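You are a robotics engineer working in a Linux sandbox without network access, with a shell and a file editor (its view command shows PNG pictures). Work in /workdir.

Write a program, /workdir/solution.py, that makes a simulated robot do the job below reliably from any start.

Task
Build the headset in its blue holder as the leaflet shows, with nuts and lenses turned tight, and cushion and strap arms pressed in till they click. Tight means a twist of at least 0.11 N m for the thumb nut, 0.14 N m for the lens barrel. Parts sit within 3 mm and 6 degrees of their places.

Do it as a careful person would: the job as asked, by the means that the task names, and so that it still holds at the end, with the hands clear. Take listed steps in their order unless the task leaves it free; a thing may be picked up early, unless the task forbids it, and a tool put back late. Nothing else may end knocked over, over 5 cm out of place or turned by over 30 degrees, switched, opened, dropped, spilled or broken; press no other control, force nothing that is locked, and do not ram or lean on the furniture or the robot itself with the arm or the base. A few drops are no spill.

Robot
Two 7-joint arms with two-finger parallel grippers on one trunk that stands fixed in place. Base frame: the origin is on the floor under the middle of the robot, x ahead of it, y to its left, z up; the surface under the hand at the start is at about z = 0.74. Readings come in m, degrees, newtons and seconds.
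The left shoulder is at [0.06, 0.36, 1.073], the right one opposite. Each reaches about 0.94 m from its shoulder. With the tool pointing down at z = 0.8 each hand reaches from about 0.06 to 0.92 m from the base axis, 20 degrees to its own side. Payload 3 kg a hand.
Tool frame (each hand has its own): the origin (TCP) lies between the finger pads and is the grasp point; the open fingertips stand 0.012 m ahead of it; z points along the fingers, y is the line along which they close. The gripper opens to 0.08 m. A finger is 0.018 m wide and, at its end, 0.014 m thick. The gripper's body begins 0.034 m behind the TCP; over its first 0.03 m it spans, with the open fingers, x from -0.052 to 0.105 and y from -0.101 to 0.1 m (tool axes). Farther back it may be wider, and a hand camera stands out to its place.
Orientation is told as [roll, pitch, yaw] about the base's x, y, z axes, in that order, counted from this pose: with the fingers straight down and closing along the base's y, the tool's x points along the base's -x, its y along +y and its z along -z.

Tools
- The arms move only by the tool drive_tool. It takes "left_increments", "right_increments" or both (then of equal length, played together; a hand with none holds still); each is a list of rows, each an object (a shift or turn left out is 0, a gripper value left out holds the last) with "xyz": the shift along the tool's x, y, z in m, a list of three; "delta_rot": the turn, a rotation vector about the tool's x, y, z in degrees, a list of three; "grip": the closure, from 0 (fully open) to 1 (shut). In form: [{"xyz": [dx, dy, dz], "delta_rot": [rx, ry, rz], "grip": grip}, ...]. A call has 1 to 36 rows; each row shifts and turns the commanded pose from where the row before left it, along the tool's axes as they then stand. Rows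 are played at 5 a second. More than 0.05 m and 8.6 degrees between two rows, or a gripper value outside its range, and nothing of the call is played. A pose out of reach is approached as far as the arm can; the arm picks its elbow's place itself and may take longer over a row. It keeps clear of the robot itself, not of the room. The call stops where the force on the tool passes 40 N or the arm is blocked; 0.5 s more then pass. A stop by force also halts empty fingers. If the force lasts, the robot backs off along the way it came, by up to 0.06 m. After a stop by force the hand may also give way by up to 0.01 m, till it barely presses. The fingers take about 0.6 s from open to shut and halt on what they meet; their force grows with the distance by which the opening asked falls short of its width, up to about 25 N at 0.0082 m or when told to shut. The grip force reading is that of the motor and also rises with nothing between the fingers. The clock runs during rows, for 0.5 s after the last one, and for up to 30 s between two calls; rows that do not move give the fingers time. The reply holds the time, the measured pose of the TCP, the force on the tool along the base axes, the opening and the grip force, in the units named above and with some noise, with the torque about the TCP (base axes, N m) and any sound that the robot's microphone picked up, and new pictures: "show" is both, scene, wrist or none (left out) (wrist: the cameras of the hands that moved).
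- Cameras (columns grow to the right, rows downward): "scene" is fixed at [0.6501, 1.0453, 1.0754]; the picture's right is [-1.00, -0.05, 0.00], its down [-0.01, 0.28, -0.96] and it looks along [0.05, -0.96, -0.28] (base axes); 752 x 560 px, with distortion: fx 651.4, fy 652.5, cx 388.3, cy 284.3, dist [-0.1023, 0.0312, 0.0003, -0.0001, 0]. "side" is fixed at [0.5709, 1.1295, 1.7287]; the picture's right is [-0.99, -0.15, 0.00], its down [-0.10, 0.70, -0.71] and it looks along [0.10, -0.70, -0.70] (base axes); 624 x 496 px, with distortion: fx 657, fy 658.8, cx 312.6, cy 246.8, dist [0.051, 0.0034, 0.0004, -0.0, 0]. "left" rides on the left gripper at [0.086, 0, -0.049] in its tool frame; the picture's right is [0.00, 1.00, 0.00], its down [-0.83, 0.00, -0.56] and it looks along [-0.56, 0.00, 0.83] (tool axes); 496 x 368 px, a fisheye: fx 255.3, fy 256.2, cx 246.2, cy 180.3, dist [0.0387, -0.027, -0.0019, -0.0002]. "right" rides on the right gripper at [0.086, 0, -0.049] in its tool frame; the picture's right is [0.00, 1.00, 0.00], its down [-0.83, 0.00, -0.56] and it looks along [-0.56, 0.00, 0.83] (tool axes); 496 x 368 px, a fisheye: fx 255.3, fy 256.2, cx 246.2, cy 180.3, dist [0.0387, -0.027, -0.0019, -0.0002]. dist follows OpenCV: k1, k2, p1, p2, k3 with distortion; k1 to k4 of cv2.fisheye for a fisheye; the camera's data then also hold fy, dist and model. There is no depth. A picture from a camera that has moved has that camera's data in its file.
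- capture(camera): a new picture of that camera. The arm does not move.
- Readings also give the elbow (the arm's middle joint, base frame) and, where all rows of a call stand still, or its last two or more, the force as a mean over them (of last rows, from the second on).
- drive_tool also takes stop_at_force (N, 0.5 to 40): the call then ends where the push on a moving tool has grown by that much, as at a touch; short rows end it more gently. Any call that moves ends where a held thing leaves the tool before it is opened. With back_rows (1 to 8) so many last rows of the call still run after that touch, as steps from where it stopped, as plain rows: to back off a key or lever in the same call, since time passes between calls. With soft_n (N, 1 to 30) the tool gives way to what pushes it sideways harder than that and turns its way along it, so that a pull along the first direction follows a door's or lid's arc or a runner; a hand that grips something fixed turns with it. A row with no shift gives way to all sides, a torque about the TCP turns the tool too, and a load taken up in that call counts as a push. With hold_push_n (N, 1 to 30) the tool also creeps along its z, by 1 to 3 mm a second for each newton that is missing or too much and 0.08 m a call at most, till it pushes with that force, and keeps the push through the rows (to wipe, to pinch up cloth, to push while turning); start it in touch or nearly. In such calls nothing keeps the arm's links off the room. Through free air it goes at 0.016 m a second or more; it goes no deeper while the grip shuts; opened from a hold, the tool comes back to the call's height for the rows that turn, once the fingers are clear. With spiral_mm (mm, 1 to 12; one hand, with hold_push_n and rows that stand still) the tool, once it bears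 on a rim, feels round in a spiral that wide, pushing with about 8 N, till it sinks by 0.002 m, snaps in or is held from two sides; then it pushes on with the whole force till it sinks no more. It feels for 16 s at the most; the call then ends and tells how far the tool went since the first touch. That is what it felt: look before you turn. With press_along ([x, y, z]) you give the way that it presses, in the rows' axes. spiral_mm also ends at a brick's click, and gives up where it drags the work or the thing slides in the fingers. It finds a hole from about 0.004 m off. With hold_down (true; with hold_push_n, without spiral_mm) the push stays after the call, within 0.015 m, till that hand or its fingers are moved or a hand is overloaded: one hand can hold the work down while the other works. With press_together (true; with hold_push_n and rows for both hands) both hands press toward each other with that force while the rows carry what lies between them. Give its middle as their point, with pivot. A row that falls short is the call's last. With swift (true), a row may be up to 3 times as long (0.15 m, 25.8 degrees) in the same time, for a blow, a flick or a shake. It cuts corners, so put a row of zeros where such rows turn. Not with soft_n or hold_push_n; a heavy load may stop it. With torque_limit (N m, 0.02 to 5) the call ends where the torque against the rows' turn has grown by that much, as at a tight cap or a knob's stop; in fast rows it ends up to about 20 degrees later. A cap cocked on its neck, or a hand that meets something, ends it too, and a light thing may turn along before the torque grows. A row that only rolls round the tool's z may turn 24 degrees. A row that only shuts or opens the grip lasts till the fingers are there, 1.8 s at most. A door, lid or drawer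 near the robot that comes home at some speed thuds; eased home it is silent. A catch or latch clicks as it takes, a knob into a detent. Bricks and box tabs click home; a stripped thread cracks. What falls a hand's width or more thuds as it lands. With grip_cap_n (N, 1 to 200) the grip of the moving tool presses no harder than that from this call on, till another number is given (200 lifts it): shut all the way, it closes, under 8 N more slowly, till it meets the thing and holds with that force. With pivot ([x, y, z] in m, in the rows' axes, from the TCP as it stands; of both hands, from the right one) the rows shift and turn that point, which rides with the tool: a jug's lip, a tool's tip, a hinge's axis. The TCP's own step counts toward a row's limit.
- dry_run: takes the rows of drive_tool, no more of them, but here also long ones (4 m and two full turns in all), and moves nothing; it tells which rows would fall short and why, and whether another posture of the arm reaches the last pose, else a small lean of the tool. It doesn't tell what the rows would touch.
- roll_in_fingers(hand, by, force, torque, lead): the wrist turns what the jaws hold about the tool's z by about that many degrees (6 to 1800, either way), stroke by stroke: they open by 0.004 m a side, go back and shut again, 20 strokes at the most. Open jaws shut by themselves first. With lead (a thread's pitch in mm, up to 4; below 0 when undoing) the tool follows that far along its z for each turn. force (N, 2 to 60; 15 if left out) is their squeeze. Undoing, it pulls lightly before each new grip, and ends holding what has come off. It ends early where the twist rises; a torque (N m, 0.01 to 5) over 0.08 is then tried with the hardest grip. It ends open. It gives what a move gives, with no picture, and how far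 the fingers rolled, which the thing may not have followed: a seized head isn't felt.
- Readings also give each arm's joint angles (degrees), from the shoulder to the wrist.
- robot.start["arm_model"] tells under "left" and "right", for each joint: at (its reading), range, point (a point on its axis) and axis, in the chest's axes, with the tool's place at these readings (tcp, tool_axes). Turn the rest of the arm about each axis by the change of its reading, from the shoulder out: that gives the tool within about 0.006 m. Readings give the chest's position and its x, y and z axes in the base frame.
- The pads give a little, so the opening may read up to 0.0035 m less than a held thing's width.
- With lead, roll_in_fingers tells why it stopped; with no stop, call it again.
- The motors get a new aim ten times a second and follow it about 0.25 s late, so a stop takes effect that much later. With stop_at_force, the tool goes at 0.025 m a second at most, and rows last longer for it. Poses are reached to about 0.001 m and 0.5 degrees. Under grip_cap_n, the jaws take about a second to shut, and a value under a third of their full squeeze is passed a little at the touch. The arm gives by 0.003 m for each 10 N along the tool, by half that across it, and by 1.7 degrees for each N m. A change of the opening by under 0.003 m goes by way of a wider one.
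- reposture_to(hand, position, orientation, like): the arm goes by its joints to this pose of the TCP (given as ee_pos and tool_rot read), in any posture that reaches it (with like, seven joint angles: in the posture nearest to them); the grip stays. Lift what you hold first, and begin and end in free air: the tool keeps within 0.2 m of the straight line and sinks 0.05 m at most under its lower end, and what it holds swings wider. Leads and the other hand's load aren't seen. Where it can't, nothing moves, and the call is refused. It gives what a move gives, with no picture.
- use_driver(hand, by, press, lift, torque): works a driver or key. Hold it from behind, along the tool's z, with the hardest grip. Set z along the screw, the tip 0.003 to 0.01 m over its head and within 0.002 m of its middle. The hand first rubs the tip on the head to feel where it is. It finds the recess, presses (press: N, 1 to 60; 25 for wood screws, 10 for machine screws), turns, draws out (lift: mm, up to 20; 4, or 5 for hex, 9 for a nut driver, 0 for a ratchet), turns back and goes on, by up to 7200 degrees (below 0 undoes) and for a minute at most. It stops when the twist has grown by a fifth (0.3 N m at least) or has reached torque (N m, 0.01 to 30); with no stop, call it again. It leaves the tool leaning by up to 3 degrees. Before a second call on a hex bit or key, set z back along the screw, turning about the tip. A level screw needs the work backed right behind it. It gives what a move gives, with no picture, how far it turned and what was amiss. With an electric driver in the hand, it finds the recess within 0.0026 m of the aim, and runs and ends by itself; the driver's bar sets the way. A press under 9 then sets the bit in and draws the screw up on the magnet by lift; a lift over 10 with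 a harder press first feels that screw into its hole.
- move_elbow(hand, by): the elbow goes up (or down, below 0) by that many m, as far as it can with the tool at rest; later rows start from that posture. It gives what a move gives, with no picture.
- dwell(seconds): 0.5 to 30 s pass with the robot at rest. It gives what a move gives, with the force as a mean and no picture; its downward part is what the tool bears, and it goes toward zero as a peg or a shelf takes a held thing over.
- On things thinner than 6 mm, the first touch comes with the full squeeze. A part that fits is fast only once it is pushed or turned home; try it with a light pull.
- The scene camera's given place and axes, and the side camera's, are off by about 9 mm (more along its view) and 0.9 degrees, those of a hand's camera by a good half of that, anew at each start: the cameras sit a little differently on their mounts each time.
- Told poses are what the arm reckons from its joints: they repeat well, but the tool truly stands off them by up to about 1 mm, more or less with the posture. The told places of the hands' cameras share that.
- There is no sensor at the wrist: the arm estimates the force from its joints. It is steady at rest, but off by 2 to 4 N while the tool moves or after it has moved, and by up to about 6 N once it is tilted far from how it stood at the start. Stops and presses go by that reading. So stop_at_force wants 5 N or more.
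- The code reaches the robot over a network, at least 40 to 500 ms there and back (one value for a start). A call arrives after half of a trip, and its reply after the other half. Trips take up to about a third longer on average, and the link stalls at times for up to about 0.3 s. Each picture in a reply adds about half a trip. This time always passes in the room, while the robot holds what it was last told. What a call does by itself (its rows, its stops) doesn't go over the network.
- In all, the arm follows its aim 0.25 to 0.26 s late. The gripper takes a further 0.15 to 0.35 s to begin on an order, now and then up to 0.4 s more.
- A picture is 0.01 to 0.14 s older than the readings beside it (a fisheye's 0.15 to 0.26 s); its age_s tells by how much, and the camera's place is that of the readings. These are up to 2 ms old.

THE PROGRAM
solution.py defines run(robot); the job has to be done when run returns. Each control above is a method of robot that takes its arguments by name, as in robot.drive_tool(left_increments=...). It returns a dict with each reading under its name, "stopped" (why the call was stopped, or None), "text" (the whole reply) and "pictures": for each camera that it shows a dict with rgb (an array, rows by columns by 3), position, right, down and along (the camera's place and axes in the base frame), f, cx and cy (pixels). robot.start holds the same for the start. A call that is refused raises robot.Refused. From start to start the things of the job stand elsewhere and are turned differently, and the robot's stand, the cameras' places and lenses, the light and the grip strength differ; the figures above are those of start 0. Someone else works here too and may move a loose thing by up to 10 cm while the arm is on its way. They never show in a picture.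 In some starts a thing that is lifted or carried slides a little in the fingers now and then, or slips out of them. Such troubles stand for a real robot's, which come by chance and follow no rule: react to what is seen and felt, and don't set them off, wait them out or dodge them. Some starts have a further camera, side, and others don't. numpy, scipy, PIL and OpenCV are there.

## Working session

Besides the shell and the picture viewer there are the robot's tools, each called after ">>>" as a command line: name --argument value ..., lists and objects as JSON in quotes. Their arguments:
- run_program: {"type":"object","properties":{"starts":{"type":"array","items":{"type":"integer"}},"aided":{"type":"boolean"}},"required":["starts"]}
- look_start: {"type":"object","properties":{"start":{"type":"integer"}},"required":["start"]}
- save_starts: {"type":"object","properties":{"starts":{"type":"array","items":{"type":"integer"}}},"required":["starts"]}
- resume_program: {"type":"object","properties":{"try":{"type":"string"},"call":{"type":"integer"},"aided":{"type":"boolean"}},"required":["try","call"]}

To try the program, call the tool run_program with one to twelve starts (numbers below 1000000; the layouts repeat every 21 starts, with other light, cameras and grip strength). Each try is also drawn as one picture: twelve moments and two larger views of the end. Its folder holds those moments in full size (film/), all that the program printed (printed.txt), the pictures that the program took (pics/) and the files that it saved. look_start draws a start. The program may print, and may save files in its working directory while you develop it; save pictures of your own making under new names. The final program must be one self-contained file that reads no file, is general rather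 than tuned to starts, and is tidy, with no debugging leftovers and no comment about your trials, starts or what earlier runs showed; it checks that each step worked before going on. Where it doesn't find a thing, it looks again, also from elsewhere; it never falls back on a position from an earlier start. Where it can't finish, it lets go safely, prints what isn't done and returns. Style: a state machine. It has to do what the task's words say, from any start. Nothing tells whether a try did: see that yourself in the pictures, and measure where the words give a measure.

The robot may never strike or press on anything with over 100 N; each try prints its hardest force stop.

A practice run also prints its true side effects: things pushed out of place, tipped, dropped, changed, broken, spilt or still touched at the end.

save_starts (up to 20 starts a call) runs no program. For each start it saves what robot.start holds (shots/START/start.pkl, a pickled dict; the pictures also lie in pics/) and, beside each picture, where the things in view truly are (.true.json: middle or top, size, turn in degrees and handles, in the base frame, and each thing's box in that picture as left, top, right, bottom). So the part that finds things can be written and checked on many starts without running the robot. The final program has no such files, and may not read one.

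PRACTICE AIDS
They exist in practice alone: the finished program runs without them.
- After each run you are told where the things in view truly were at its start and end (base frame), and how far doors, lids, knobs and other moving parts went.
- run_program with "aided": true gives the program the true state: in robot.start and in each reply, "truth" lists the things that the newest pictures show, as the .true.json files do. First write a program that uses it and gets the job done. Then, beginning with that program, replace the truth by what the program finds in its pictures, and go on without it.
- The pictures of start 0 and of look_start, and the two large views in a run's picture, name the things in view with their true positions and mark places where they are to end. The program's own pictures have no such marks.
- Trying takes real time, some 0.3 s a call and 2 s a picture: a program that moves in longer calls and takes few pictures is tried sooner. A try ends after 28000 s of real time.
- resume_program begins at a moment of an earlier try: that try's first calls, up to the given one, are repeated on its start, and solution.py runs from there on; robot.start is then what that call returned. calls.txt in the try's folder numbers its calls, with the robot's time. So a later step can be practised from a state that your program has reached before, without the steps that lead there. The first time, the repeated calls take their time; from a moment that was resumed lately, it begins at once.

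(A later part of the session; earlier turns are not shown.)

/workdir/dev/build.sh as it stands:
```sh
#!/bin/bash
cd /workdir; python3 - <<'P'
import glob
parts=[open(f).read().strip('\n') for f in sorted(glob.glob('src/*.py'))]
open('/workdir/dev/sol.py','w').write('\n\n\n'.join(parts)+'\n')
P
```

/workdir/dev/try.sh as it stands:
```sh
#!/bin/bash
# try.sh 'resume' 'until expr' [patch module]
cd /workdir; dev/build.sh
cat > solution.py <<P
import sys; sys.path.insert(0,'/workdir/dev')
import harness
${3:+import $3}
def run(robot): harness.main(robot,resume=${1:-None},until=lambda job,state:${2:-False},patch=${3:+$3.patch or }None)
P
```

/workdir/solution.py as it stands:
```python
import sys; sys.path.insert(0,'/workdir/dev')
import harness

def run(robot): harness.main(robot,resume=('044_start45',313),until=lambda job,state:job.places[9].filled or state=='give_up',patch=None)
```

```bash
cd /workdir && sed -n 278,320p src/70_job.py && cat src/60_planning.py
```

```text
        return self.choose

    # The states that move a part.

    def choose(self):
        """Settles which part moves next, and how."""
        place = next((place for place in self.places if not place.filled), None)
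        if place is None:
            return self.finish
        if place is not self.place:
            self.place, self.tries = place, collections.Counter()
        self.count('fetch', 24)
        if any(self.plan_ahead(part) for part in self.loose):
            return self.approach
        parts = [part for part in self.loose if part.kind is place.kind and part.pose is not None]
        if not parts:
            return self.search
        parts = [part for part in parts if not on_bench(part.pose)] or parts
        plans = [(plan_move(self.arms, part, self.holder @ part.seat(place), self.things(part)), part) for part in parts]
        plans = [(plan, part) for plan, part in plans if plan]
        if plans:
            self.plan, self.part = min(plans, key=lambda option: option[0].cost + 2 * (not option[0].final))
            return self.approach
        self.part = parts[self.count('take', 5) % len(parts)]
        if plan := drag_plan(self.arms, self.part, self.things(self.part)):
            self.plan = plan
            return self.drag
        return self.locate

    def plan_ahead(self, part):
        """Plans to move a part away now if the growing headset would keep the hands from it."""
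        if part.pose is None or part.kind is self.place.kind or distance(part.pose, self.holder) > 230:
            return False
        place = [place for place in self.places if place.kind is part.kind][-1]
        if within_grasp(self.arms, part, part.pose, self.assembly(place)):
            return False
        things = self.things(part)
        holds = pick_holds(self.arms, part, things)
        plan = staged_plan(self.arms, holds, part, self.holder @ part.seat(place), things, self.things(part, place))
        if plan:
            self.plan, self.part = plan, part
        return plan is not None

# ---------------------------------------------------------------- planning

BACK_OF_BENCH = 1050.0
LOOK_HEIGHT = 45.0
RELEASE_GAP = 5.0

# An arm with a grasp, how wide its fingers come, and what speaks against it.
Hold = collections.namedtuple('Hold', 'cost arm grasp opening')
# A hold that takes a part to a goal, which is its seat or a free spot on the way there.
Plan = collections.namedtuple('Plan', 'cost arm grasp opening goal final')


def box_points(low, high, spacing):
    """Points on the surface of a box."""
    axes = [np.linspace(a, b, max(2, math.ceil((b - a) / spacing) + 1)) for a, b in zip(low, high)]
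    points = np.stack(np.meshgrid(*axes), -1).reshape(-1, 3)
    return points[np.any((points == low) | (points == high), 1)]


@functools.cache
def gripper_balls(opening):
    """The gripper and wrist as small balls in the tool's frame: their middles and radii."""
    boxes = gripper_boxes(opening)
    fingers = np.concatenate([box_points(low, high, 4.6) for low, high in boxes[:8]])
    body = np.concatenate([box_points(low, high, 12) for low, high in boxes[8:]])
    wrist = box_points(np.array([-45, -45, -200]), np.array([45, 45, -110]), 30)
    radii = np.repeat([0.0, 5.0, 15.0], [len(fingers), len(body), len(wrist)])
    return np.concatenate([fingers, body, wrist]), radii


def gripper_room(tool, opening, things, enough=4.0):
    """The least distance from the gripper to the things, the bench and what stands at its back."""
    points, radii = gripper_balls(round(opening))
    points = apply(tool, points)
    free = np.minimum(points[:, 2] - BENCH_Z + 0.5, BACK_OF_BENCH - points[:, 0]) - radii
    return room(points, things, radii, min(enough, float(free.min())))


def drawn_back(tool, by):
    """A tool's pose on its way to a grasp: as far upward as is square to the line along which it closes."""
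    return shifted(tool, by * unit(np.cross(tool[:3, 1], np.cross(UP, tool[:3, 1]))))


def strain(arm, tool, rise):
    """What it costs an arm to work between a pose and some way over it; infinite if it can't."""
    reach = min(arm.spare_reach(tool), arm.spare_reach(raised(tool, rise)))
    if reach < 2 or tool[2, 2] > -0.45 or (twist := arm.spare_twist(tool)) < 10 or (bend := arm.spare_bend(tool)) < 5:
        return math.inf
    return max(0, 35 - reach) ** 2 / 300 + max(0, 30 - twist) / 10 + max(0, 20 - bend) / 5


def pick_hold(arm, shape, grasp, pose, things):
    """How an arm would take a loose part with a grasp, or None."""
    tool, holds = pose @ grasp.pose, []
    cost = strain(arm, tool, LOOK_HEIGHT + 25)
    for gap, extra in ((14, 0.0), (9, 0.5), (5, 1.5)) if cost < math.inf else ():
        opening = min(WIDEST, grasp.width + gap)
        free = gripper_room(tool, opening, things)
        if free >= 0.7 and gripper_room(tool, opening, [(shape, pose)]) >= 0.5:
            holds.append(Hold(cost + extra + 0.4 * (4 - free) + 1.5 * max(0, 1.8 - free), arm, grasp, opening))
            if free > 3:
                break
    return min(holds, key=lambda hold: hold.cost, default=None)


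def pick_holds(arms, part, things):
    """All ways to take a part, the best first."""
    holds = (pick_hold(arm, part.kind.shape, grasp, part.pose, things) for arm in arms for grasp in part.fit_grasps())
    return sorted(filter(None, holds), key=lambda hold: hold.cost + hold.grasp.cost)


def drop_cost(arm, kind, grasp, goal, things, final, limit=math.inf):
    """What it costs an arm to bring a part to a goal with a grasp and let go; infinite from a limit on."""
    if final and not grasp.firm:
        return math.inf
    tool, screwing = goal @ grasp.pose, final and kind.thread
    cost = strain(arm, tool, kind.hover + 25)
    if screwing and cost < limit:
        cost = 2 * cost + max(0, 80 - arm.spare_twist(tool)) / 10
    if cost >= limit or screwing and any(
            gripper_room(tool @ placed(yaw=yaw), 1.55 * grasp.width, things) <= 1 for yaw in (0, 25, 50)):
        return math.inf
    free = min(gripper_room(tool, grasp.width + gap, things) for gap in (0, RELEASE_GAP))
    cost += max(0, 3 - free) * 0.6
    return cost if cost < limit and free >= 0.7 else math.inf


def free_roll(arm, tool, width, things):
    """The angles between which an upright tool can roll about a round part and open from it."""
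    limits = []
    for way in -5, 5:
        angle = 0
        while abs(angle) < 280:
            pose = tool @ placed(yaw=angle + way)
            if arm.spare_twist(pose) < 28 or min(gripper_room(pose, width * k, things) for k in (1.0, 1.55)) < 1.0:
                break
            angle += way
        limits.append(angle)
    return limits


def equivalents(shape, pose, step=15):
    """The poses in which a part looks the same."""
    return [pose @ placed(yaw=yaw) for yaw in range(0, 360, shape.period or step)]


def direct_plan(holds, kind, seat, things):
    """The best way straight to the seat, or None."""
    best, limit, hopeless = None, math.inf, set()
    for hold in holds:
        cost = hold.cost + hold.grasp.cost
        if cost < limit and hold.grasp.firm and hold.arm not in hopeless:
            for goal in equivalents(kind.shape, seat):
                total = cost + drop_cost(hold.arm, kind, hold.grasp, goal, things, True, limit - cost)
                if total < limit:
                    best, limit = Plan(total, hold.arm, hold.grasp, hold.opening, goal, True), total
            if not kind.shape.period:
                hopeless.add(hold.arm)
    return best


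def free_spots(shape, near, things):
    """Poses on the bench where a part could lie, the nearest to a point first, with how cramped they are."""
    spots = plane_points(BENCH_LOW + 60, BENCH_HIGH - [200, 60], 20, BENCH_Z).reshape(-1, 3)
    for spot in spots[np.argsort(np.linalg.norm(spots[:, :2] - near, axis=1))]:
        if room(spot[None] + [0, 0, 2], things) >= 32:
            for yaw in range(0, 360, 30) if shape.period else (0,):
                pose = placed(*spot, yaw)
                if (free := room(apply(pose, solid_points(shape)), things)) >= 22:
                    yield pose, (Shape.BORDER - free) / 15


def plan_to_spot(holds, kind, near, things, onward=lambda spot, limit: 0.0):
    """The best way to a free spot, counting what the way onward from there costs; or None."""
    best, limit, workable = None, math.inf, 0
    for spot, cramped in itertools.islice(free_spots(kind.shape, near, things), 500 if holds else 0):
        later = cramped + onward(spot, limit - cramped - holds[0].cost)
        for hold, goal in itertools.product(holds[:12], equivalents(kind.shape, spot, 60)):
            cost = later + hold.cost + hold.grasp.cost / 2
            goal = goal if hold.grasp.landing is None else goal @ hold.grasp.landing
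            if cost < limit:
                cost += drop_cost(hold.arm, kind, hold.grasp, goal, things, False, limit - cost)
                if cost < limit:
                    best, limit = Plan(cost, hold.arm, hold.grasp, hold.opening, goal, False), cost
        workable += best is not None
        if workable >= 60:
            break
    return best


def staged_plan(arms, holds, part, seat, things, later):
    """The best first leg of a way to the seat over a free spot of the bench, or None.

    later are the things as they will be when the part's turn comes.
    """
    kind, endings = part.kind, []
    for arm, grasp in itertools.product(arms, part.grasps if holds else ()):
        goals = equivalents(kind.shape, seat, 360)
        cost = grasp.cost + min(drop_cost(arm, kind, grasp, goal, later, True) for goal in goals)
        if cost < math.inf:
            endings.append((cost, arm, grasp))
    endings = sorted(endings, key=lambda ending: ending[0])[:10]

    def onward(spot, limit):
        least = math.inf
        for cost, arm, grasp in endings:
            if cost < min(least, limit) and (hold := pick_hold(arm, kind.shape, grasp, spot, later)):
                least = min(least, cost + hold.cost)
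        return least

    near = (part.pose[:2, 3] + seat[:2, 3]) / 2 - [80, 0]
    return plan_to_spot(holds, kind, near, things, onward) if endings else None


def plan_move(arms, part, seat, things):
    """How to move a loose part toward its seat, or None if no hand can. One that has tumbled is laid down first."""
    holds = pick_holds(arms, part, things)
    if part.tipped:
        return plan_to_spot(holds, part.kind, part.pose[:2, 3] - [100, 0], things)
    direct = direct_plan(holds, part.kind, seat, things)
    cost = direct.cost if direct and on_bench(part.pose) else math.inf
    if cost < 3.5 + 4 * part.moves:
        return direct
    staged = staged_plan(arms, holds, part, seat, things, things)
    return staged if staged and staged.cost + 2 < cost else direct


def within_grasp(arms, part, pose, things):
    """Whether some hand could take a part without strain if it lay at a pose."""
    holds = (pick_hold(arm, part.kind.shape, grasp, pose, things) for grasp in part.fit_grasps() for arm in arms)
    return any(hold and hold.cost + max(0, hold.grasp.cost - 2.5) < 3 for hold in holds)


def drag_plan(arms, part, things):
    """How to set the shut fingertips on a part and draw it along the bench into the open, or None."""
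    points, plans = apply(raised(part.pose, 3), solid_points(part.kind.shape)), []
    ways = []
    for way in np.concatenate([circle(0, 0, length, 16) for length in (25, 45, 70)]):
        free = [room(points + [*share * way, 0], things) for share in np.linspace(0, 1, 8)]
        if min(free) > min(free[0], 2) - 1:
            ways.append((np.linalg.norm(way) / 30 - free[-1] / 5, np.r_[way, 0]))
    top = placed(*part.middle[:2], points[:, 2].max() - 3)
    for cost, way in sorted(ways, key=lambda option: option[0])[:12]:
        goal = shifted(part.pose, way)
        cost += 5 * (not within_grasp(arms, part, goal, things))
        for arm, touch in itertools.product(arms, pinches(MIDDLE, range(0, 360, 30), 0, (0,), (0, 20, 40), 0)):
            tools = [shifted(top @ touch.pose, share * way) for share in (0, 0.5, 1)]
            total = cost + touch.cost + max(strain(arm, tool, LOOK_HEIGHT) for tool in tools)
            if total < min((plan.cost for plan in plans), default=math.inf) and all(
                    gripper_room(tool, 0, things) > 2 for tool in tools):
                plans.append(Plan(total, arm, touch._replace(pose=inverse(part.pose) @ tools[0]), 0, goal, False))
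    return plans[-1] if plans else None
```

>>> resume_program --try "044_start45" --call 313 --aided true

```text
start 45: the program ran to its end; ended at 1104 s after 111 calls; force stops 0; side effects: none; picture: runs/049_start45/film.png
truly, at the start (base frame, m): main board middle [0.76, 0.235, 0.746], turned -107.0 degrees; flat battery middle [0.625, 0.071, 0.745], turned -50.0 degrees; cooling fan middle [0.605, 0.178, 0.745], turned -91.0 degrees; screen carrier middle [0.879, 0.068, 0.749], turned 91.0 degrees; visor housing middle [0.862, -0.34, 0.757], turned -91.0 degrees; camera module middle [0.673, 0.253, 0.748], turned 91.0 degrees; eye screen middle [0.59, 0.324, 0.745], turned 97.0 degrees; camera module middle [0.643, 0.323, 0.748], turned -155.0 degrees; eye screen middle [0.897, 0.267, 0.745], turned -108.0 degrees; thumb nut middle [0.771, -0.454, 0.748], turned -144.0 degrees; lens barrel middle [0.593, -0.189, 0.751], turned 76.0 degrees; strap arm middle [0.573, -0.081, 0.745], turned 79.0 degrees; thumb nut middle [0.627, -0.562, 0.748], turned -114.0 degrees; lens barrel middle [0.723, -0.513, 0.751], turned 66.0 degrees; strap arm middle [0.655, -0.06, 0.745], turned -97.0 degrees; face cushion middle [0.7, -0.284, 0.767], turned -95.0 degrees
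truly, at the end (base frame, m): main board middle [0.766, -0.049, 0.762], turned -90.0 degrees; flat battery middle [0.766, -0.01, 0.763], turned -90.0 degrees; cooling fan middle [0.766, -0.088, 0.763], turned -180.0 degrees; screen carrier middle [0.767, -0.049, 0.767], turned -91.0 degrees; visor housing middle [0.76, -0.049, 0.779], turned -90.0 degrees; camera module middle [0.727, -0.001, 0.76], turned 89.0 degrees; eye screen middle [0.768, -0.018, 0.778], turned -1.0 degrees; camera module middle [0.726, -0.095, 0.76], turned 179.0 degrees; eye screen middle [0.768, -0.081, 0.778], turned 179.0 degrees; thumb nut middle [0.771, -0.454, 0.748], turned -144.0 degrees; lens barrel middle [0.593, -0.189, 0.751], turned 76.0 degrees; strap arm middle [0.573, -0.081, 0.745], turned 79.0 degrees; thumb nut middle [0.761, 0.024, 0.796], turned 125.0 degrees; lens barrel middle [0.723, -0.513, 0.751], turned 66.0 degrees; strap arm middle [0.59, -0.389, 0.745], turned -90.0 degrees; face cushion middle [0.7, -0.285, 0.767], turned -95.0 degrees
done ['left thumb nut'] calls 424 real 293
```

```bash
cd /workdir && cat dev/lg.sh; ls runs/049_start45 runs/049_start45/pics | head -60; cat dev/harness.py
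```

```text
#!/bin/bash
# lg.sh RUN[_N] [from-pattern] [width]
r=${1%%_*}; s=${1#$r}; s=${s#_}; s=${s#start}
grep -v "^CHOOSE\|^CARRY\|^PICK" /workdir/runs/$(printf %03d $((10#$r)))_start${s:-*}/log.txt | sed -n "/${2:-.}/,\$p" | cut -c1-${3:-170}
runs/049_start45:
calls.txt
ck
film
film.png
fits.pkl
log.txt
pics
printed.txt
solution.py
tumbled.pkl

runs/049_start45/pics:
357_right.json
357_right.png
359_right.json
359_right.png
361_right.json
361_right.png
363_right.json
363_right.png
365_right.json
365_right.png
369_left.json
369_left.png
376_left.json
376_left.png
379_right.json
379_right.png
381_right.json
381_right.png
384_right.json
384_right.png
387_left.json
387_left.png
390_left.json
390_left.png
392_left.json
392_left.png
398_left.json
398_left.png
401_left.json
401_left.png
403_left.json
403_left.png
405_left.json
405_left.png
407_left.json
407_left.png
410_left.json
410_left.png
412_left.json
412_left.png
416_left.json
416_left.png
424_left.json
424_left.png
426_left.json
426_left.png
428_left.json
"""dev wrapper: logs calls and fits, checkpoints the job at each state, resumes"""
import sys,os,pickle,json,time,io,traceback,glob
sys.path.insert(0,'/workdir/dev')
import numpy as np, sol
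from sol import *
np.set_printoptions(suppress=True,linewidth=220,precision=2)
LOG=open('log.txt','w'); FITS=[]; REPLIES=[]
def log(*a): print(*a,file=LOG,flush=True)
def f(x,n=1): return '['+' '.join(('%.*f'%(n,v)) for v in np.ravel(x))+']'
def short(t):
    for a,b in (('stopped in row','STOP'),(' (left hand)',''),(' (right hand)',''),(': the force on the tool changed by as much as was asked',' force'),("; the commanded pose now lies on the row's line, as far along as the tool got",''),('; the commanded pose is now the measured one',' cmd=meas')): t=t.replace(a,b)
    return t
class Wrap:
    def __init__(s,robot,n): s.r=robot; s.start=robot.start; s.n=n; s.job=None; s.Refused=robot.Refused
    def __getattr__(s,name):
        def call(**k):
            s.n+=1
            try: r=getattr(s.r,name)(**k)
            except Exception as e: log('#%d'%s.n,name,'REFUSED',e); raise
            for p in r.get('pictures',{}).values(): p['n']=s.n
            h=k.get('hand') or k.get('camera') or ('left' if 'left_increments' in k else 'right')
            o=' '.join('%s=%s'%(a.replace('stop_at_force','saf'),b) for a,b in k.items() if 'increments' not in a and a not in('hand','camera','press_along'))
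            extra=[l for l in r['text'].split('\n') if l.strip() and not l.startswith(('left_','right_','chest ','t:')) and 'allow a turn' not in l and 'pics/' not in l]
            if h+'_ee_pos' in r:
                ax=Rotation.from_euler('xyz',r[h+'_tool_rot'],degrees=True).as_matrix()@DOWN; T=frame(ax,np.array(r[h+'_ee_pos'])*1e3); j=s.job; rel=''
                if j is not None and j.held is not None and j.plan is not None: rel='pg'+f(np.r_[(inverse(j.holder)@T@j.held)[:3,3]-(inverse(j.holder)@j.plan.goal)[:3,3],turn_of(inverse(j.holder)@T@j.held@inverse(j.plan.goal)@j.holder)],2)
                log('  #%d %.0fs'%(s.n,r['t']),h[0].upper(),name if name!='drive_tool' else '%dr'%len(k[h+'_increments']),o or '',f(T[:3,3]),rel or f(r[h+'_tool_rot']),'w%.1f'%(r[h+'_width']*1e3),'F',f(r[h+'_ft_force']),'Tz %.2f'%r[h+'_torque'][2],'q'+f(r[h+'_joint angles'],0),short(' | '.join(extra))[:400])
            if r.get('stopped') and 'changed by as much' not in r['stopped']: log('      STOPPED',r['stopped'])
            if name=='capture' and 'truth' in r and s.job.plan is not None:
                j=s.job; T=r['truth']; T=T['things'] if isinstance(T,dict) else T; w=j.part.kind.name.split()[-1]; near=j.plan.arm.pose[:2,3]
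                hit=sorted([t for t in T if t['name'].endswith(w)],key=lambda t:np.hypot(*(np.array(t['centre'][:2])*1e3-near)))[:1]
                for t in hit: log('      TRUE',t['name'],t['centre'],'yaw',t['yaw'],'tilt',t['tilt'],t['foot_top_z'])
            elif h+'_ee_pos' not in r and name!='capture': log('  #%d'%s.n,name,' | '.join(extra)[:400])
            return r
        return call
def names(job):
    d={id(p.kind.shape):p.kind.name for p in job.places}; d.update({id(job.holder_shape):'holder',id(job.cover_shape):'cover',id(job.stand_shape):'stand',id(job.leaflet_shape):'leaflet'}); return d
def shapes(job):
    d={p.kind.name:p.kind.shape for p in job.places}; d.update(holder=job.holder_shape,stand=job.stand_shape,leaflet=job.leaflet_shape); return d
def save(job,state,n):
    class P(pickle.Pickler):
        def persistent_id(s,o):
            if isinstance(o,Kind): return ('kind',o.name)
            if isinstance(o,Place): return ('place',o.name)
            if isinstance(o,Arm): return ('arm',o.hand)
    os.makedirs('ck',exist_ok=True)
    d={k:v for k,v in vars(job).items() if k not in('arms','places','views') and not isinstance(v,Shape) and not callable(v)}
    P(open('ck/%d.pkl'%n,'wb')).dump((d,[p.filled for p in job.places],[a.mount for a in job.arms],state))
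def load(job,path):
    class U(pickle.Unpickler):
        def persistent_load(s,i): return {'kind':{p.kind.name:p.kind for p in job.places},'place':{p.name:p for p in job.places},'arm':{a.hand:a for a in job.arms}}[i[0]][i[1]]
    d,fl,ms,state=U(open(path,'rb')).load(); vars(job).update(d)
    for p,x in zip(job.places,fl): p.filled=x is not None and x is not False
    for a,m in zip(job.arms,ms): a.mount=m; a.covers=job.assembly()[:1] if job.holder is not None else ()
    for p in job.loose:
        if not hasattr(p,'face_down'): p.face_down=False; p.grasps=p.kind.grasps
    if job.plan and not (job.plan.grasp.landing is None or isinstance(job.plan.grasp.landing,np.ndarray)):
        g=job.plan.grasp; job.plan=job.plan._replace(grasp=Grasp(g[0],g[1],g[3],g[4]))
    return state
def main(robot,resume=None,until=None,patch=None):
    n=resume[1] if resume else 0
    w=Wrap(robot,n); w.start=dict(w.start); w.start.setdefault('pictures',{})
    if resume and 'left_ee_pos' not in w.start: w.start=dict(w.dwell(seconds=.5))
    job=Job(w); w.job=job; N=names(job); state='find_holder'
    if resume: state=load(job,'/workdir/runs/%s/ck/%d.pkl'%resume); log('resumed',resume,state)
    raw=sol.align
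    def al(view,things,about,sigma,*a,**k):
        r=raw(view,things,about,sigma,*a,**k); st=[x.name for x in traceback.extract_stack()]
        if 'sightings' not in st and 'calibrate' not in st and not isinstance(view,Views):
            log('     fit p%s'%view.picture.get('n'),N.get(id(things[0][0])),'sup %.2f n%d'%(r.support,r.count),f(six_of(inverse(about)@r.change@about),2))
            FITS.append((view.picture.get('n'),view.tool,view.mount,view.width,[(N.get(id(s)),r.change@p) for s,p in things],[(N.get(id(s)),p) for s,p in (a[0] if a else k.get('others',()))]))
        return r
    sol.align=al
    raw2=sol.sightings
    def si(view,shape,*a,**k):
        r=raw2(view,shape,*a,**k)
        if state in('relocate','search') and [x for x in r if x.merit>.15] and shape is job.part.kind.shape or state in('find_holder','find_leaflet'): log('     seen p%s'%view.picture.get('n'),N.get(id(shape)),[(round(x.merit,2),f(six_of(x.pose)[[0,1,5]],0)) for x in r if x.merit>.1])
        return r
    raw3=sol.tumbled_sighting; TUM=[]
    def ts(views,shape,spins,spot,reach,others):
        r=raw3(views,shape,spins,spot,reach,others)
        log('     TUMBLED',[v.picture.get('n') for v in views],N.get(id(shape)),'merit %.2f'%r.merit,'NEAR' if reach<130 else 'FAR',r.pose is not None and (f(apply(r.pose,shape.middle))+' yaw %.0f tilt %.0f'%(yaw_of(r.pose),tilt_of(r.pose))+' flat'*on_bench(r.pose)))
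        b=job.part.kind.badge
        if b and r.pose is not None: log('       badge %.2f'%raw(views,[(b,r.pose)],r.pose,SEATED,others).support)
        TUM.append(([(v.picture.get('n'),v.tool,v.mount,v.width) for v in views],N.get(id(shape)),spins,spot,reach,[(N.get(id(s)),p) for s,p in others],r.merit,r.pose)); pickle.dump(TUM,open('tumbled.pkl','wb'))
        return r
    sol.tumbled_sighting=ts
    sol.sightings=si; sol.print=lambda *a:(print(*a),log(*a))
    if patch: patch(job,log)
    t0=time.time()
    try:
        while state:
            save(job,state,w.n); P=job.plan
            log('%s @%d'%(state.upper(),w.n),*([job.place.name,'<-',job.part.kind.name,P.arm.hand,'tilt %.0f'%(180-tilt_of(P.grasp.pose)),'final' if P.final else 'stage','cost %.1f'%P.cost,'open',P.opening,f(np.r_[job.part.pose[:3,3],yaw_of(job.part.pose),tilt_of(job.part.pose)]),'DOWN'*getattr(job.part,'face_down',0)] if state=='approach' else []))
            if until and until(job,state): break
            was=state
            state=job.step(getattr(job,state))
            state=state and state.__name__
            if was=='survey':
                log('  mounts',[f(six_of(inverse(MOUNT)@a.mount),2) for a in job.arms],'holder',f(six_of(job.holder),2)); log('  parts',[(p.kind.name.split()[-1],None if p.pose is None else f(np.r_[p.pose[:2,3],yaw_of(p.pose)],0)) for p in job.loose])
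            if was=='find_leaflet': log('  leaflet',f(six_of(job.stand@inverse(LEAN))))
    except Stuck as e: log('STUCK',e); print('STUCK',e)
    except Exception: log(traceback.format_exc()); print(traceback.format_exc()[-1500:])
    finally: pickle.dump(FITS,open('fits.pkl','wb'))
    print('done',[p.name for p in job.places if p.filled][-1:],'calls',w.n,'real %.0f'%(time.time()-t0))
```

```bash
cd /workdir && grep -v "^     fit" runs/049_start45/log.txt | sed 's/ q\[[^]]*\]//' | cut -c1-170 | grep -v "^  #.* [0-9]*r  \[.*F \[.*Tz [-0-9.]* *$" | head -90
```

```text
resumed ('044_start45', 313) examine
EXAMINE @313
      TRUE thumb nut [0.681, -0.049, 0.747] yaw -87.0 tilt 90 [0.737, 0.758]
      TRUE thumb nut [0.681, -0.049, 0.747] yaw -87.0 tilt 90 [0.737, 0.758]
      TRUE thumb nut [0.681, -0.049, 0.747] yaw -87.0 tilt 90 [0.737, 0.758]
      TRUE thumb nut [0.681, -0.049, 0.747] yaw -87.0 tilt 90 [0.737, 0.758]
     TUMBLED [315, 319, 321] thumb nut merit 0.44 NEAR [681.3 -49.6 747.9] yaw -172 tilt 90
CHOOSE @321
APPROACH @321 left thumb nut <- thumb nut left tilt 45 stage cost 0.9 open 30 [689.8 -48.5 747.9 -172.4 90.0] 
      TRUE thumb nut [0.633, 0.001, 0.747] yaw -22.0 tilt 90 [0.737, 0.758]
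PICK @324
  #326 736s L 7r saf=8.0 [679.9 -49.2 759.6] [0.1 44.8 -173.3] w30.0 F [1.7 1.4 0.0] Tz -0.24 
RELOCATE @329
      TRUE thumb nut [0.633, 0.001, 0.747] yaw -22.0 tilt 90 [0.737, 0.758]
     seen p331 thumb nut [(0.24, '[635 -2 -0]'), (0.16, '[628 0 -0]'), (0.15, '[646 2 -0]')]
LOCATE @331
      TRUE thumb nut [0.633, 0.001, 0.747] yaw -22.0 tilt 90 [0.737, 0.758]
      TRUE thumb nut [0.633, 0.001, 0.747] yaw -22.0 tilt 90 [0.737, 0.758]
      TRUE thumb nut [0.633, 0.001, 0.747] yaw -22.0 tilt 90 [0.737, 0.758]
     TUMBLED [334, 336, 338] thumb nut merit 0.32 FAR [632.2 0.6 748.7] yaw 43 tilt 92
EXAMINE @338
      TRUE thumb nut [0.633, 0.001, 0.747] yaw -22.0 tilt 90 [0.737, 0.758]
      TRUE thumb nut [0.633, 0.001, 0.747] yaw -22.0 tilt 90 [0.737, 0.758]
      TRUE thumb nut [0.633, 0.001, 0.747] yaw -22.0 tilt 90 [0.737, 0.758]
     TUMBLED [341, 343, 345] thumb nut merit 0.39 NEAR [632.2 -0.3 747.9] yaw -112 tilt 90
CHOOSE @345
DRAG @345
  #347 839s L 14r saf=8.0 [632.8 -0.3 767.5] [-0.2 0.0 -0.1] w0.0 F [0.7 -1.5 -0.6] Tz 0.02 STOP 12 force
  #348 843s L 16r saf=24.0 [605.1 64.3 765.9] [0.2 0.0 -0.2] w0.0 F [-2.2 1.4 0.2] Tz -0.16 
LOCATE @349
      TRUE thumb nut [0.627, 0.005, 0.747] yaw -30.0 tilt 90 [0.737, 0.758]
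      TRUE thumb nut [0.627, 0.005, 0.747] yaw -30.0 tilt 90 [0.737, 0.758]
      TRUE thumb nut [0.627, 0.005, 0.747] yaw -30.0 tilt 90 [0.737, 0.758]
     TUMBLED [351, 353, 355] thumb nut merit 0.38 FAR [626.4 4.0 747.9] yaw -120 tilt 90
EXAMINE @355
      TRUE thumb nut [0.627, 0.005, 0.747] yaw -30.0 tilt 90 [0.737, 0.758]
      TRUE thumb nut [0.627, 0.005, 0.747] yaw -30.0 tilt 90 [0.737, 0.758]
      TRUE thumb nut [0.627, 0.005, 0.747] yaw -30.0 tilt 90 [0.737, 0.758]
     TUMBLED [357, 359, 361] thumb nut merit 0.40 NEAR [626.7 4.1 746.9] yaw 140 tilt 91
CHOOSE @361
APPROACH @361 left thumb nut <- thumb nut left tilt 60 stage cost 11.3 open 30 [631.0 11.5 747.0 140.4 90.6] 
      TRUE thumb nut [0.627, 0.005, 0.747] yaw -30.0 tilt 90 [0.737, 0.758]
PICK @363
  #365 913s L 7r saf=8.0 [625.6 4.0 757.9] [5.7 30.4 -116.5] w30.0 F [0.4 0.0 1.9] Tz -0.01 
      TRUE thumb nut [0.627, 0.005, 0.748] yaw -30.0 tilt 90 [0.737, 0.758]
SET_DOWN @367
  #369 922s L 3r saf=12.0 [572.1 30.0 777.7] pg[-0.06 -0.03 18.11 -0.15 -0.22 -0.07] w14.1 F [-0.9 -1.2 1.0] Tz -0.20 
  #370 925s L 8r saf=8.0 [571.1 29.4 758.2] pg[0.43 -1.01 -1.41 -0.06 0.30 -0.06] w14.1 F [-2.0 1.3 2.1] Tz 0.01 
      TRUE thumb nut [0.571, 0.03, 0.747] yaw 90.0 tilt 90 [0.737, 0.758]
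      TRUE thumb nut [0.571, 0.03, 0.747] yaw 90.0 tilt 90 [0.737, 0.758]
      TRUE thumb nut [0.571, 0.03, 0.747] yaw 90.0 tilt 90 [0.737, 0.758]
     TUMBLED [375, 377, 379] thumb nut merit 0.40 NEAR [571.8 30.0 747.9] yaw 1 tilt 90
CHOOSE @379
APPROACH @379 left thumb nut <- thumb nut left tilt 45 stage cost 1.9 open 30 [563.2 29.8 747.9 1.3 90.0] 
      TRUE thumb nut [0.571, 0.03, 0.747] yaw 90.0 tilt 90 [0.737, 0.758]
PICK @381
  #383 962s L 7r saf=8.0 [575.0 30.4 759.2] [-0.3 44.4 0.3] w30.2 F [-1.8 0.9 0.0] Tz -0.17 
      TRUE thumb nut [0.571, 0.031, 0.747] yaw 90.0 tilt 90 [0.737, 0.758]
SET_DOWN @385
  #387 970s L 8r saf=8.0 [561.4 33.1 758.1] pg[0.74 0.26 -0.74 0.00 -0.12 0.02] w14.1 F [-0.1 -1.3 0.5] Tz -0.12 
      TRUE thumb nut [0.567, 0.034, 0.748] yaw 68.0 tilt 0 [0.74, 0.757]
      TRUE thumb nut [0.567, 0.034, 0.748] yaw 68.0 tilt 0 [0.74, 0.757]
      TRUE thumb nut [0.567, 0.034, 0.748] yaw 68.0 tilt 0 [0.74, 0.757]
     TUMBLED [392, 394, 396] thumb nut merit 0.67 NEAR [567.6 33.3 748.6] yaw -175 tilt 0 flat
CHOOSE @396
APPROACH @396 left thumb nut <- thumb nut left tilt 0 final cost 0.6 open 30 [567.6 33.3 740.0 -174.8 0.0] 
      TRUE thumb nut [0.567, 0.034, 0.748] yaw 68.0 tilt 0 [0.74, 0.757]
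PICK @398
  #400 1003s L 7r saf=8.0 [568.3 33.1 761.6] [-0.1 -0.4 -174.6] w30.5 F [-1.6 -0.2 0.0] Tz 0.04 
      TRUE thumb nut [0.567, 0.034, 0.749] yaw 75.0 tilt 0 [0.74, 0.757]
CARRY @402
  #404 1010s L 2r saf=12.0 [761.4 21.0 834.0] pg[0.03 0.03 25.18 0.00 0.00 -0.11] w14.3 F [-1.3 0.0 -0.6] Tz 0.00 
INSERT @404
      TRUE thumb nut [0.762, 0.021, 0.821] yaw 159.0 tilt 0 [0.813, 0.83]
  #407 1014s L 11r saf=8.0 [760.8 22.7 814.2] pg[-0.13 0.17 5.34 0.09 0.01 0.27] w14.3 F [-1.4 -1.0 0.6] Tz -0.01 STOP 10 force
      TRUE thumb nut [0.761, 0.023, 0.801] yaw 159.0 tilt 0 [0.793, 0.81]
SCREW @408
RUN_DOWN @410
      TRUE thumb nut [0.761, 0.023, 0.796] yaw 166.0 tilt 0 [0.788, 0.805]
TIGHTEN @420
  #422 1102s L roll_in_fingers by=55 force=25 torque=0.135 [761.3 22.7 809.6] [-0.1 -0.1 -34.1] w23.2 F [-0.3 -0.9 -1.5] Tz -0.23 fingers rolled: 2.0 | strokes: 2 | stopp
      STOPPED the twist at the wrist rose to the torque asked for
INSPECT @422
      TRUE thumb nut [0.761, 0.024, 0.796] yaw 125.0 tilt 0 [0.788, 0.805]
CHOOSE @424
```

```bash
cd /workdir && grep -n "^EXAMINE @607" -B3 -A12 runs/044_start48/log.txt | cut -c1-170 | sed 's/ q\[[^]]*\]//' ; dev/try.sh "('044_start48',607)" "state=='give_up'"; cat solution.py
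```

```text
1106-      TRUE strap arm [0.672, 0.026, 0.745] yaw 144.0 tilt 90 [0.74, 0.751]
1107-     TUMBLED [603, 605, 607] strap arm merit 0.52 FAR [672.5 25.4 745.4] yaw 88 tilt 0 flat
1108-       badge 0.68
1109:EXAMINE @607
1110-  #608 1761s R 23r  [600.3 -660.1 1019.1] [0.3 0.0 0.0] w79.9 F [-0.4 -0.2 0.9] Tz 0.09 
1111-  #609 1766s L 22r  [625.8 73.0 877.1] [-0.2 -9.9 -44.7] w79.9 F [-0.7 0.6 1.0] Tz 0.04 
1112-      TRUE strap arm [0.672, 0.026, 0.745] yaw 144.0 tilt 90 [0.74, 0.751]
1113-  #611 1770s L 18r  [634.1 -29.9 877.0] [-0.1 -10.2 55.1] w79.9 F [0.8 0.1 0.4] Tz 0.07 
1114-      TRUE strap arm [0.672, 0.026, 0.745] yaw 144.0 tilt 90 [0.74, 0.751]
1115-  #613 1778s L 32r  [727.6 64.0 876.5] [0.0 -9.9 -145.0] w79.9 F [1.8 -0.7 -0.5] Tz -0.28 
1116-      TRUE strap arm [0.672, 0.026, 0.745] yaw 144.0 tilt 90 [0.74, 0.751]
1117-     TUMBLED [610, 612, 614] strap arm merit 0.46 NEAR [672.3 26.1 745.4] yaw 88 tilt 0 flat
1118-       badge 0.65
1119-CHOOSE @614
1120-Giving up: no hand can take the strap arm.
1121-SKIP right strap arm
import sys; sys.path.insert(0,'/workdir/dev')
import harness

def run(robot): harness.main(robot,resume=('044_start48',607),until=lambda job,state:state=='give_up',patch=None)
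```

>>> resume_program --try "044_start48" --call 607 --aided true

```text
start 48: the program ran to its end; ended at 2160 s after 100 calls; force stops 1, the hardest at 40 N; side effects: none; picture: runs/050_start48/film.png
truly, at the start (base frame, m): main board middle [0.751, 0.325, 0.746], turned -87.0 degrees; flat battery middle [0.738, 0.502, 0.745], turned 138.0 degrees; cooling fan middle [0.605, 0.411, 0.745], turned 136.0 degrees; screen carrier middle [0.841, 0.291, 0.749], turned -80.0 degrees; visor housing middle [0.837, -0.296, 0.757], turned -101.0 degrees; camera module middle [0.654, 0.231, 0.748], turned 157.0 degrees; eye screen middle [0.59, 0.328, 0.745], turned 7.0 degrees; camera module middle [0.852, 0.425, 0.748], turned -45.0 degrees; eye screen middle [0.583, 0.173, 0.745], turned 152.0 degrees; thumb nut middle [0.585, -0.382, 0.748], turned -146.0 degrees; lens barrel middle [0.642, -0.098, 0.751], turned -100.0 degrees; strap arm middle [0.586, 0.039, 0.745], turned 87.0 degrees; thumb nut middle [0.557, -0.282, 0.748], turned -123.0 degrees; lens barrel middle [0.567, -0.226, 0.751], turned -94.0 degrees; strap arm middle [0.646, 0.098, 0.745], turned -89.0 degrees; face cushion middle [0.69, -0.24, 0.767], turned -85.0 degrees
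truly, at the end (base frame, m): main board middle [0.767, 0.05, 0.762], turned -89.0 degrees; flat battery middle [0.767, 0.089, 0.763], turned 91.0 degrees; cooling fan middle [0.768, 0.01, 0.763], turned 1.0 degrees; screen carrier middle [0.767, 0.051, 0.767], turned -89.0 degrees; visor housing middle [0.76, 0.05, 0.779], turned -89.0 degrees; camera module middle [0.728, 0.003, 0.76], turned 1.0 degrees; eye screen middle [0.768, 0.082, 0.778], turned 1.0 degrees; camera module middle [0.726, 0.098, 0.76], turned -89.0 degrees; eye screen middle [0.769, 0.019, 0.778], turned 91.0 degrees; thumb nut middle [0.76, 0.123, 0.796], turned -179.0 degrees; lens barrel middle [0.767, 0.083, 0.797], turned 95.0 degrees; strap arm middle [0.761, -0.049, 0.833], turned 91.0 degrees; thumb nut middle [0.689, -0.12, 0.748], turned -97.0 degrees; lens barrel middle [0.768, 0.019, 0.797], turned -120.0 degrees; strap arm middle [0.759, 0.15, 0.833], turned -90.0 degrees; face cushion middle [0.76, 0.051, 0.818], turned -90.0 degrees
The headset is built.
done ['right strap arm'] calls 707 real 320
```

```bash
cd /workdir && cat > dev/st.sh <<'E'
#!/bin/bash
# st.sh RUN [n lines] : states, truths and stops
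grep -v "^     fit" /workdir/runs/$(printf %03d $((10#$1)))_start${3:-*}/log.txt | sed 's/ q\[[^]]*\]//' | cut -c1-170 | grep -v "^  #.* [0-9]*r  \[.*F \[.*Tz [-0-9.]* *$" | uniq | head -${2:-90}
E
chmod +x dev/st.sh; dev/st.sh 50 100
```

```text
resumed ('044_start48', 607) examine
EXAMINE @607
      TRUE strap arm [0.672, 0.026, 0.745] yaw 144.0 tilt 90 [0.74, 0.751]
     TUMBLED [610, 612, 614] strap arm merit 0.46 NEAR [672.6 26.2 745.4] yaw 88 tilt 0 flat
       badge 0.67
CHOOSE @614
DRAG @614
  #616 1782s L 14r saf=8.0 [672.0 26.1 765.4] [0.1 19.8 -179.9] w0.0 F [0.7 -0.6 0.0] Tz 0.21 STOP 12 force
  #617 1785s L 11r saf=24.0 [640.4 -6.0 764.3] [0.2 19.9 -179.9] w0.0 F [1.1 1.2 0.6] Tz 0.04 
LOCATE @618
      TRUE strap arm [0.759, 0.15, 0.833] yaw -90.0 tilt 0 [0.773, 0.892]
     TUMBLED [621, 623, 625] strap arm merit 0.48 FAR [668.7 21.4 745.4] yaw 88 tilt 0 flat
       badge 0.73
EXAMINE @625
      TRUE strap arm [0.669, 0.022, 0.745] yaw 87.0 tilt 90 [0.74, 0.751]
     TUMBLED [628, 630, 632] strap arm merit 0.43 NEAR [668.4 22.4 745.4] yaw 88 tilt 0 flat
       badge 0.65
CHOOSE @632
DRAG @632
  #634 1890s L 14r saf=8.0 [667.9 21.6 765.5] [-0.1 20.1 179.8] w0.0 F [0.5 -0.3 1.9] Tz 0.05 STOP 12 force
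  #635 1892s L 11r saf=24.0 [635.9 -9.2 764.1] [-0.1 20.1 179.8] w0.0 F [1.0 -0.6 0.7] Tz 0.16 
LOCATE @636
      TRUE strap arm [0.759, 0.15, 0.833] yaw -90.0 tilt 0 [0.773, 0.892]
     TUMBLED [639, 641, 643] strap arm merit 0.47 FAR [663.8 14.8 745.4] yaw 88 tilt 0 flat
       badge 0.73
EXAMINE @643
      TRUE strap arm [0.664, 0.015, 0.745] yaw 87.0 tilt 90 [0.74, 0.751]
     TUMBLED [646, 648, 650] strap arm merit 0.44 NEAR [663.7 15.9 745.4] yaw 88 tilt 0 flat
       badge 0.70
CHOOSE @650
DRAG @650
  #652 1997s L 14r saf=8.0 [662.9 15.9 765.5] [0.0 19.8 -179.9] w0.0 F [0.7 0.1 0.8] Tz 0.07 STOP 11 force
  #653 2000s L 11r saf=24.0 [617.3 16.1 763.7] [0.0 19.8 -179.9] w0.0 F [1.3 -0.2 0.9] Tz 0.20 
LOCATE @654
      TRUE strap arm [0.659, 0.015, 0.745] yaw 87.0 tilt 90 [0.74, 0.751]
     TUMBLED [656, 658, 660] strap arm merit 0.47 FAR [659.3 15.6 745.4] yaw 88 tilt 0 flat
       badge 0.66
EXAMINE @660
      TRUE strap arm [0.659, 0.015, 0.745] yaw 87.0 tilt 90 [0.74, 0.751]
     TUMBLED [662, 664, 666] strap arm merit 0.47 NEAR [659.8 15.7 745.4] yaw 88 tilt 0 flat
       badge 0.83
CHOOSE @666
APPROACH @666 right strap arm <- strap arm left tilt 40 stage cost 17.2 open 52.08627194983187 [659.8 16.0 740.0 87.7 0.0] 
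      TRUE strap arm [0.659, 0.015, 0.745] yaw 87.0 tilt 90 [0.74, 0.751]
PICK @668
  #670 2085s L 7r saf=8.0 [659.1 4.6 759.9] [-0.1 39.9 -132.4] w52.1 F [1.6 0.6 2.7] Tz 0.13 STOP 7 force
  #671 2086s L 2r  [658.7 2.3 766.4] [-0.3 40.0 -132.2] w0.0 F [1.2 0.2 6.0] Tz 0.21 stops so far: 1, the hardest at 40 N | STOP 2: the force on the tool passed its limit
      STOPPED stopped in row 2 (left hand): the force on the tool passed its limit at 40 N (the readings are from after the stop); the commanded pose is now the measured 
  #672 2088s L 2r  [659.0 1.8 766.3] [-0.2 40.0 -132.2] w51.6 F [1.7 0.6 4.5] Tz 0.20 stops so far: 1, the hardest at 40 N
  #673 2090s L 4r  [659.0 1.4 810.6] [-0.1 40.0 -132.2] w51.6 F [2.1 1.4 2.2] Tz 0.11 stops so far: 1, the hardest at 40 N
RELOCATE @673
  #674 2092s L 10r  [667.0 22.7 896.8] [0.0 14.8 -132.5] w79.7 F [1.7 -0.3 0.4] Tz 0.11 stops so far: 1, the hardest at 40 N
      TRUE strap arm [0.644, 0.029, 0.745] yaw 68.0 tilt 90 [0.74, 0.751]
     seen p675 strap arm [(0.47, '[645 30 68]')]
CHOOSE @675
APPROACH @675 right strap arm <- strap arm left tilt 20 stage cost 2.6 open 32 [645.2 29.8 740.0 67.8 0.0] 
  #676 2098s L 9r  [626.1 -17.2 801.4] [0.2 19.8 -112.0] w32.1 F [1.6 0.1 0.7] Tz 0.02 stops so far: 1, the hardest at 40 N
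      TRUE strap arm [0.644, 0.029, 0.745] yaw 68.0 tilt 90 [0.74, 0.751]
PICK @677
  #678 2099s L 3r  [624.7 -18.2 779.4] [0.1 19.8 -112.0] w32.1 F [2.0 1.4 1.2] Tz 0.17 stops so far: 1, the hardest at 40 N
  #679 2101s L 7r saf=8.0 [625.2 -17.6 757.2] [0.1 19.8 -112.0] w32.1 F [-0.6 -0.6 1.1] Tz 0.10 stops so far: 1, the hardest at 40 N
  #680 2103s L 2r  [625.2 -17.6 757.2] [0.1 20.3 -112.0] w17.0 F [1.4 0.4 1.6] Tz 0.05 stops so far: 1, the hardest at 40 N
      TRUE strap arm [0.644, 0.029, 0.746] yaw -137.0 tilt 90 [0.74, 0.751]
SET_DOWN @681
  #682 2106s L 11r  [589.9 -62.9 775.3] pg[0.15 -0.24 18.11 -0.00 0.11 0.00] w17.0 F [1.2 0.2 2.5] Tz 0.06 stops so far: 1, the hardest at 40 N
  #683 2109s L 8r saf=8.0 [590.3 -62.0 757.2] pg[-0.84 0.20 0.28 -0.10 0.41 -0.06] w17.0 F [1.4 0.9 1.6] Tz -0.10 stops so far: 1, the hardest at 40 N
  #684 2110s L 2r  [590.2 -62.0 757.4] pg[-0.78 0.19 0.30 -0.10 0.21 -0.16] w17.0 F [1.4 1.1 1.7] Tz -0.08 stops so far: 1, the hardest at 40 N
  #685 2111s L 2r  [590.2 -62.0 757.5] [0.0 20.5 -89.5] w27.8 F [0.2 0.8 0.9] Tz -0.06 stops so far: 1, the hardest at 40 N
  #686 2113s L 5r  [589.8 -61.8 801.8] [0.0 20.5 -89.5] w27.8 F [1.6 1.5 0.8] Tz 0.16 stops so far: 1, the hardest at 40 N
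CHOOSE @686
APPROACH @686 right strap arm <- strap arm right tilt 45 final cost 0.6 open 38.5 [590.2 -9.2 740.0 89.8 0.0] 
  #687 2120s L 28r  [601.4 660.7 1018.0] [0.1 -0.2 -0.1] w27.8 F [-0.7 0.7 0.8] Tz 0.10 stops so far: 1, the hardest at 40 N
  #688 2126s R 28r  [588.5 11.8 799.8] [-0.4 45.2 89.7] w38.1 F [0.7 -2.7 4.6] Tz 0.09 stops so far: 1, the hardest at 40 N
      TRUE strap arm [0.589, -0.011, 0.745] yaw 90.0 tilt 90 [0.74, 0.751]
PICK @689
  #690 2128s R 3r  [588.1 10.3 778.3] [-0.4 45.2 90.5] w38.1 F [0.3 -3.1 0.6] Tz 0.15 stops so far: 1, the hardest at 40 N
  #691 2130s R 7r saf=8.0 [589.2 9.8 756.2] [-0.4 45.2 90.5] w38.1 F [0.5 -5.3 2.2] Tz 0.06 stops so far: 1, the hardest at 40 N
  #692 2131s R 2r  [589.3 9.8 756.2] [0.2 45.0 91.0] w24.0 F [0.6 -5.3 1.6] Tz 0.04 stops so far: 1, the hardest at 40 N
      TRUE strap arm [0.589, -0.011, 0.746] yaw 9.0 tilt 90 [0.74, 0.751]
CARRY @693
  #694 2136s R 19r  [671.0 -59.6 907.8] pg[0.44 -89.97 55.56 0.34 0.02 -0.28] w24.0 F [0.5 -0.5 1.4] Tz -0.11 stops so far: 1, the hardest at 40 N
      TRUE strap arm [0.671, -0.049, 0.887] yaw 90.0 tilt 0 [0.827, 0.946]
  #696 2139s R 7r  [760.4 -58.3 930.0] pg[-0.57 -0.53 77.79 0.05 0.00 -0.01] w24.0 F [0.6 0.1 2.4] Tz -0.11 stops so far: 1, the hardest at 40 N
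  #697 2141s R 10r saf=12.0 [761.2 -59.4 885.9] pg[0.53 0.26 33.69 0.05 0.00 -0.01] w24.0 F [0.0 0.5 2.1] Tz -0.04 stops so far: 1, the hardest at 40 N
INSERT @697
      TRUE strap arm [0.761, -0.049, 0.865] yaw 91.0 tilt 0 [0.806, 0.925]
  #699 2143s R 2r  [761.3 -59.3 878.0] pg[-0.24 -0.16 25.76 0.02 0.05 -0.06] w24.0 F [-0.3 0.7 0.2] Tz -0.07 stops so far: 1, the hardest at 40 N
  #700 2147s R 15r saf=8.0 [761.3 -59.6 853.5] pg[0.02 -0.16 1.29 0.02 0.15 -0.06] w24.0 F [0.2 -0.5 4.4] Tz -0.19 heard: snap | stops so far: 1, the hardest at 40 N | ST
      TRUE strap arm [0.761, -0.049, 0.833] yaw 91.0 tilt 0 [0.773, 0.892]
CLICK @701
  #702 2148s R 2r  [761.3 -59.6 853.5] pg[0.00 -0.16 1.40 0.03 0.18 -0.06] w24.0 F [0.0 -0.2 3.7] Tz -0.19 stops so far: 1, the hardest at 40 N
  #703 2150s R 2r  [761.3 -59.6 853.6] [-0.6 -44.9 91.1] w34.0 F [-0.3 -0.1 2.9] Tz -0.23 stops so far: 1, the hardest at 40 N
INSPECT @703
  #704 2152s R 4r  [761.1 -60.0 893.3] [-0.6 -44.9 91.1] w34.0 F [-1.4 0.4 0.0] Tz -0.31 stops so far: 1, the hardest at 40 N
      TRUE strap arm [0.761, -0.049, 0.833] yaw 91.0 tilt 0 [0.773, 0.892]
CHOOSE @705
FINISH @705
  #706 2154s L 5r  [600.5 660.6 1019.2] [0.1 -0.2 -0.1] w27.8 F [2.3 0.3 0.0] Tz 0.00 stops so far: 1, the hardest at 40 N
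  #707 2160s R 26r  [600.6 -659.6 1019.5] [-0.1 0.2 -0.1] w34.0 F [1.3 -2.5 0.3] Tz -0.04 stops so far: 1, the hardest at 40 N
The headset is built.
```

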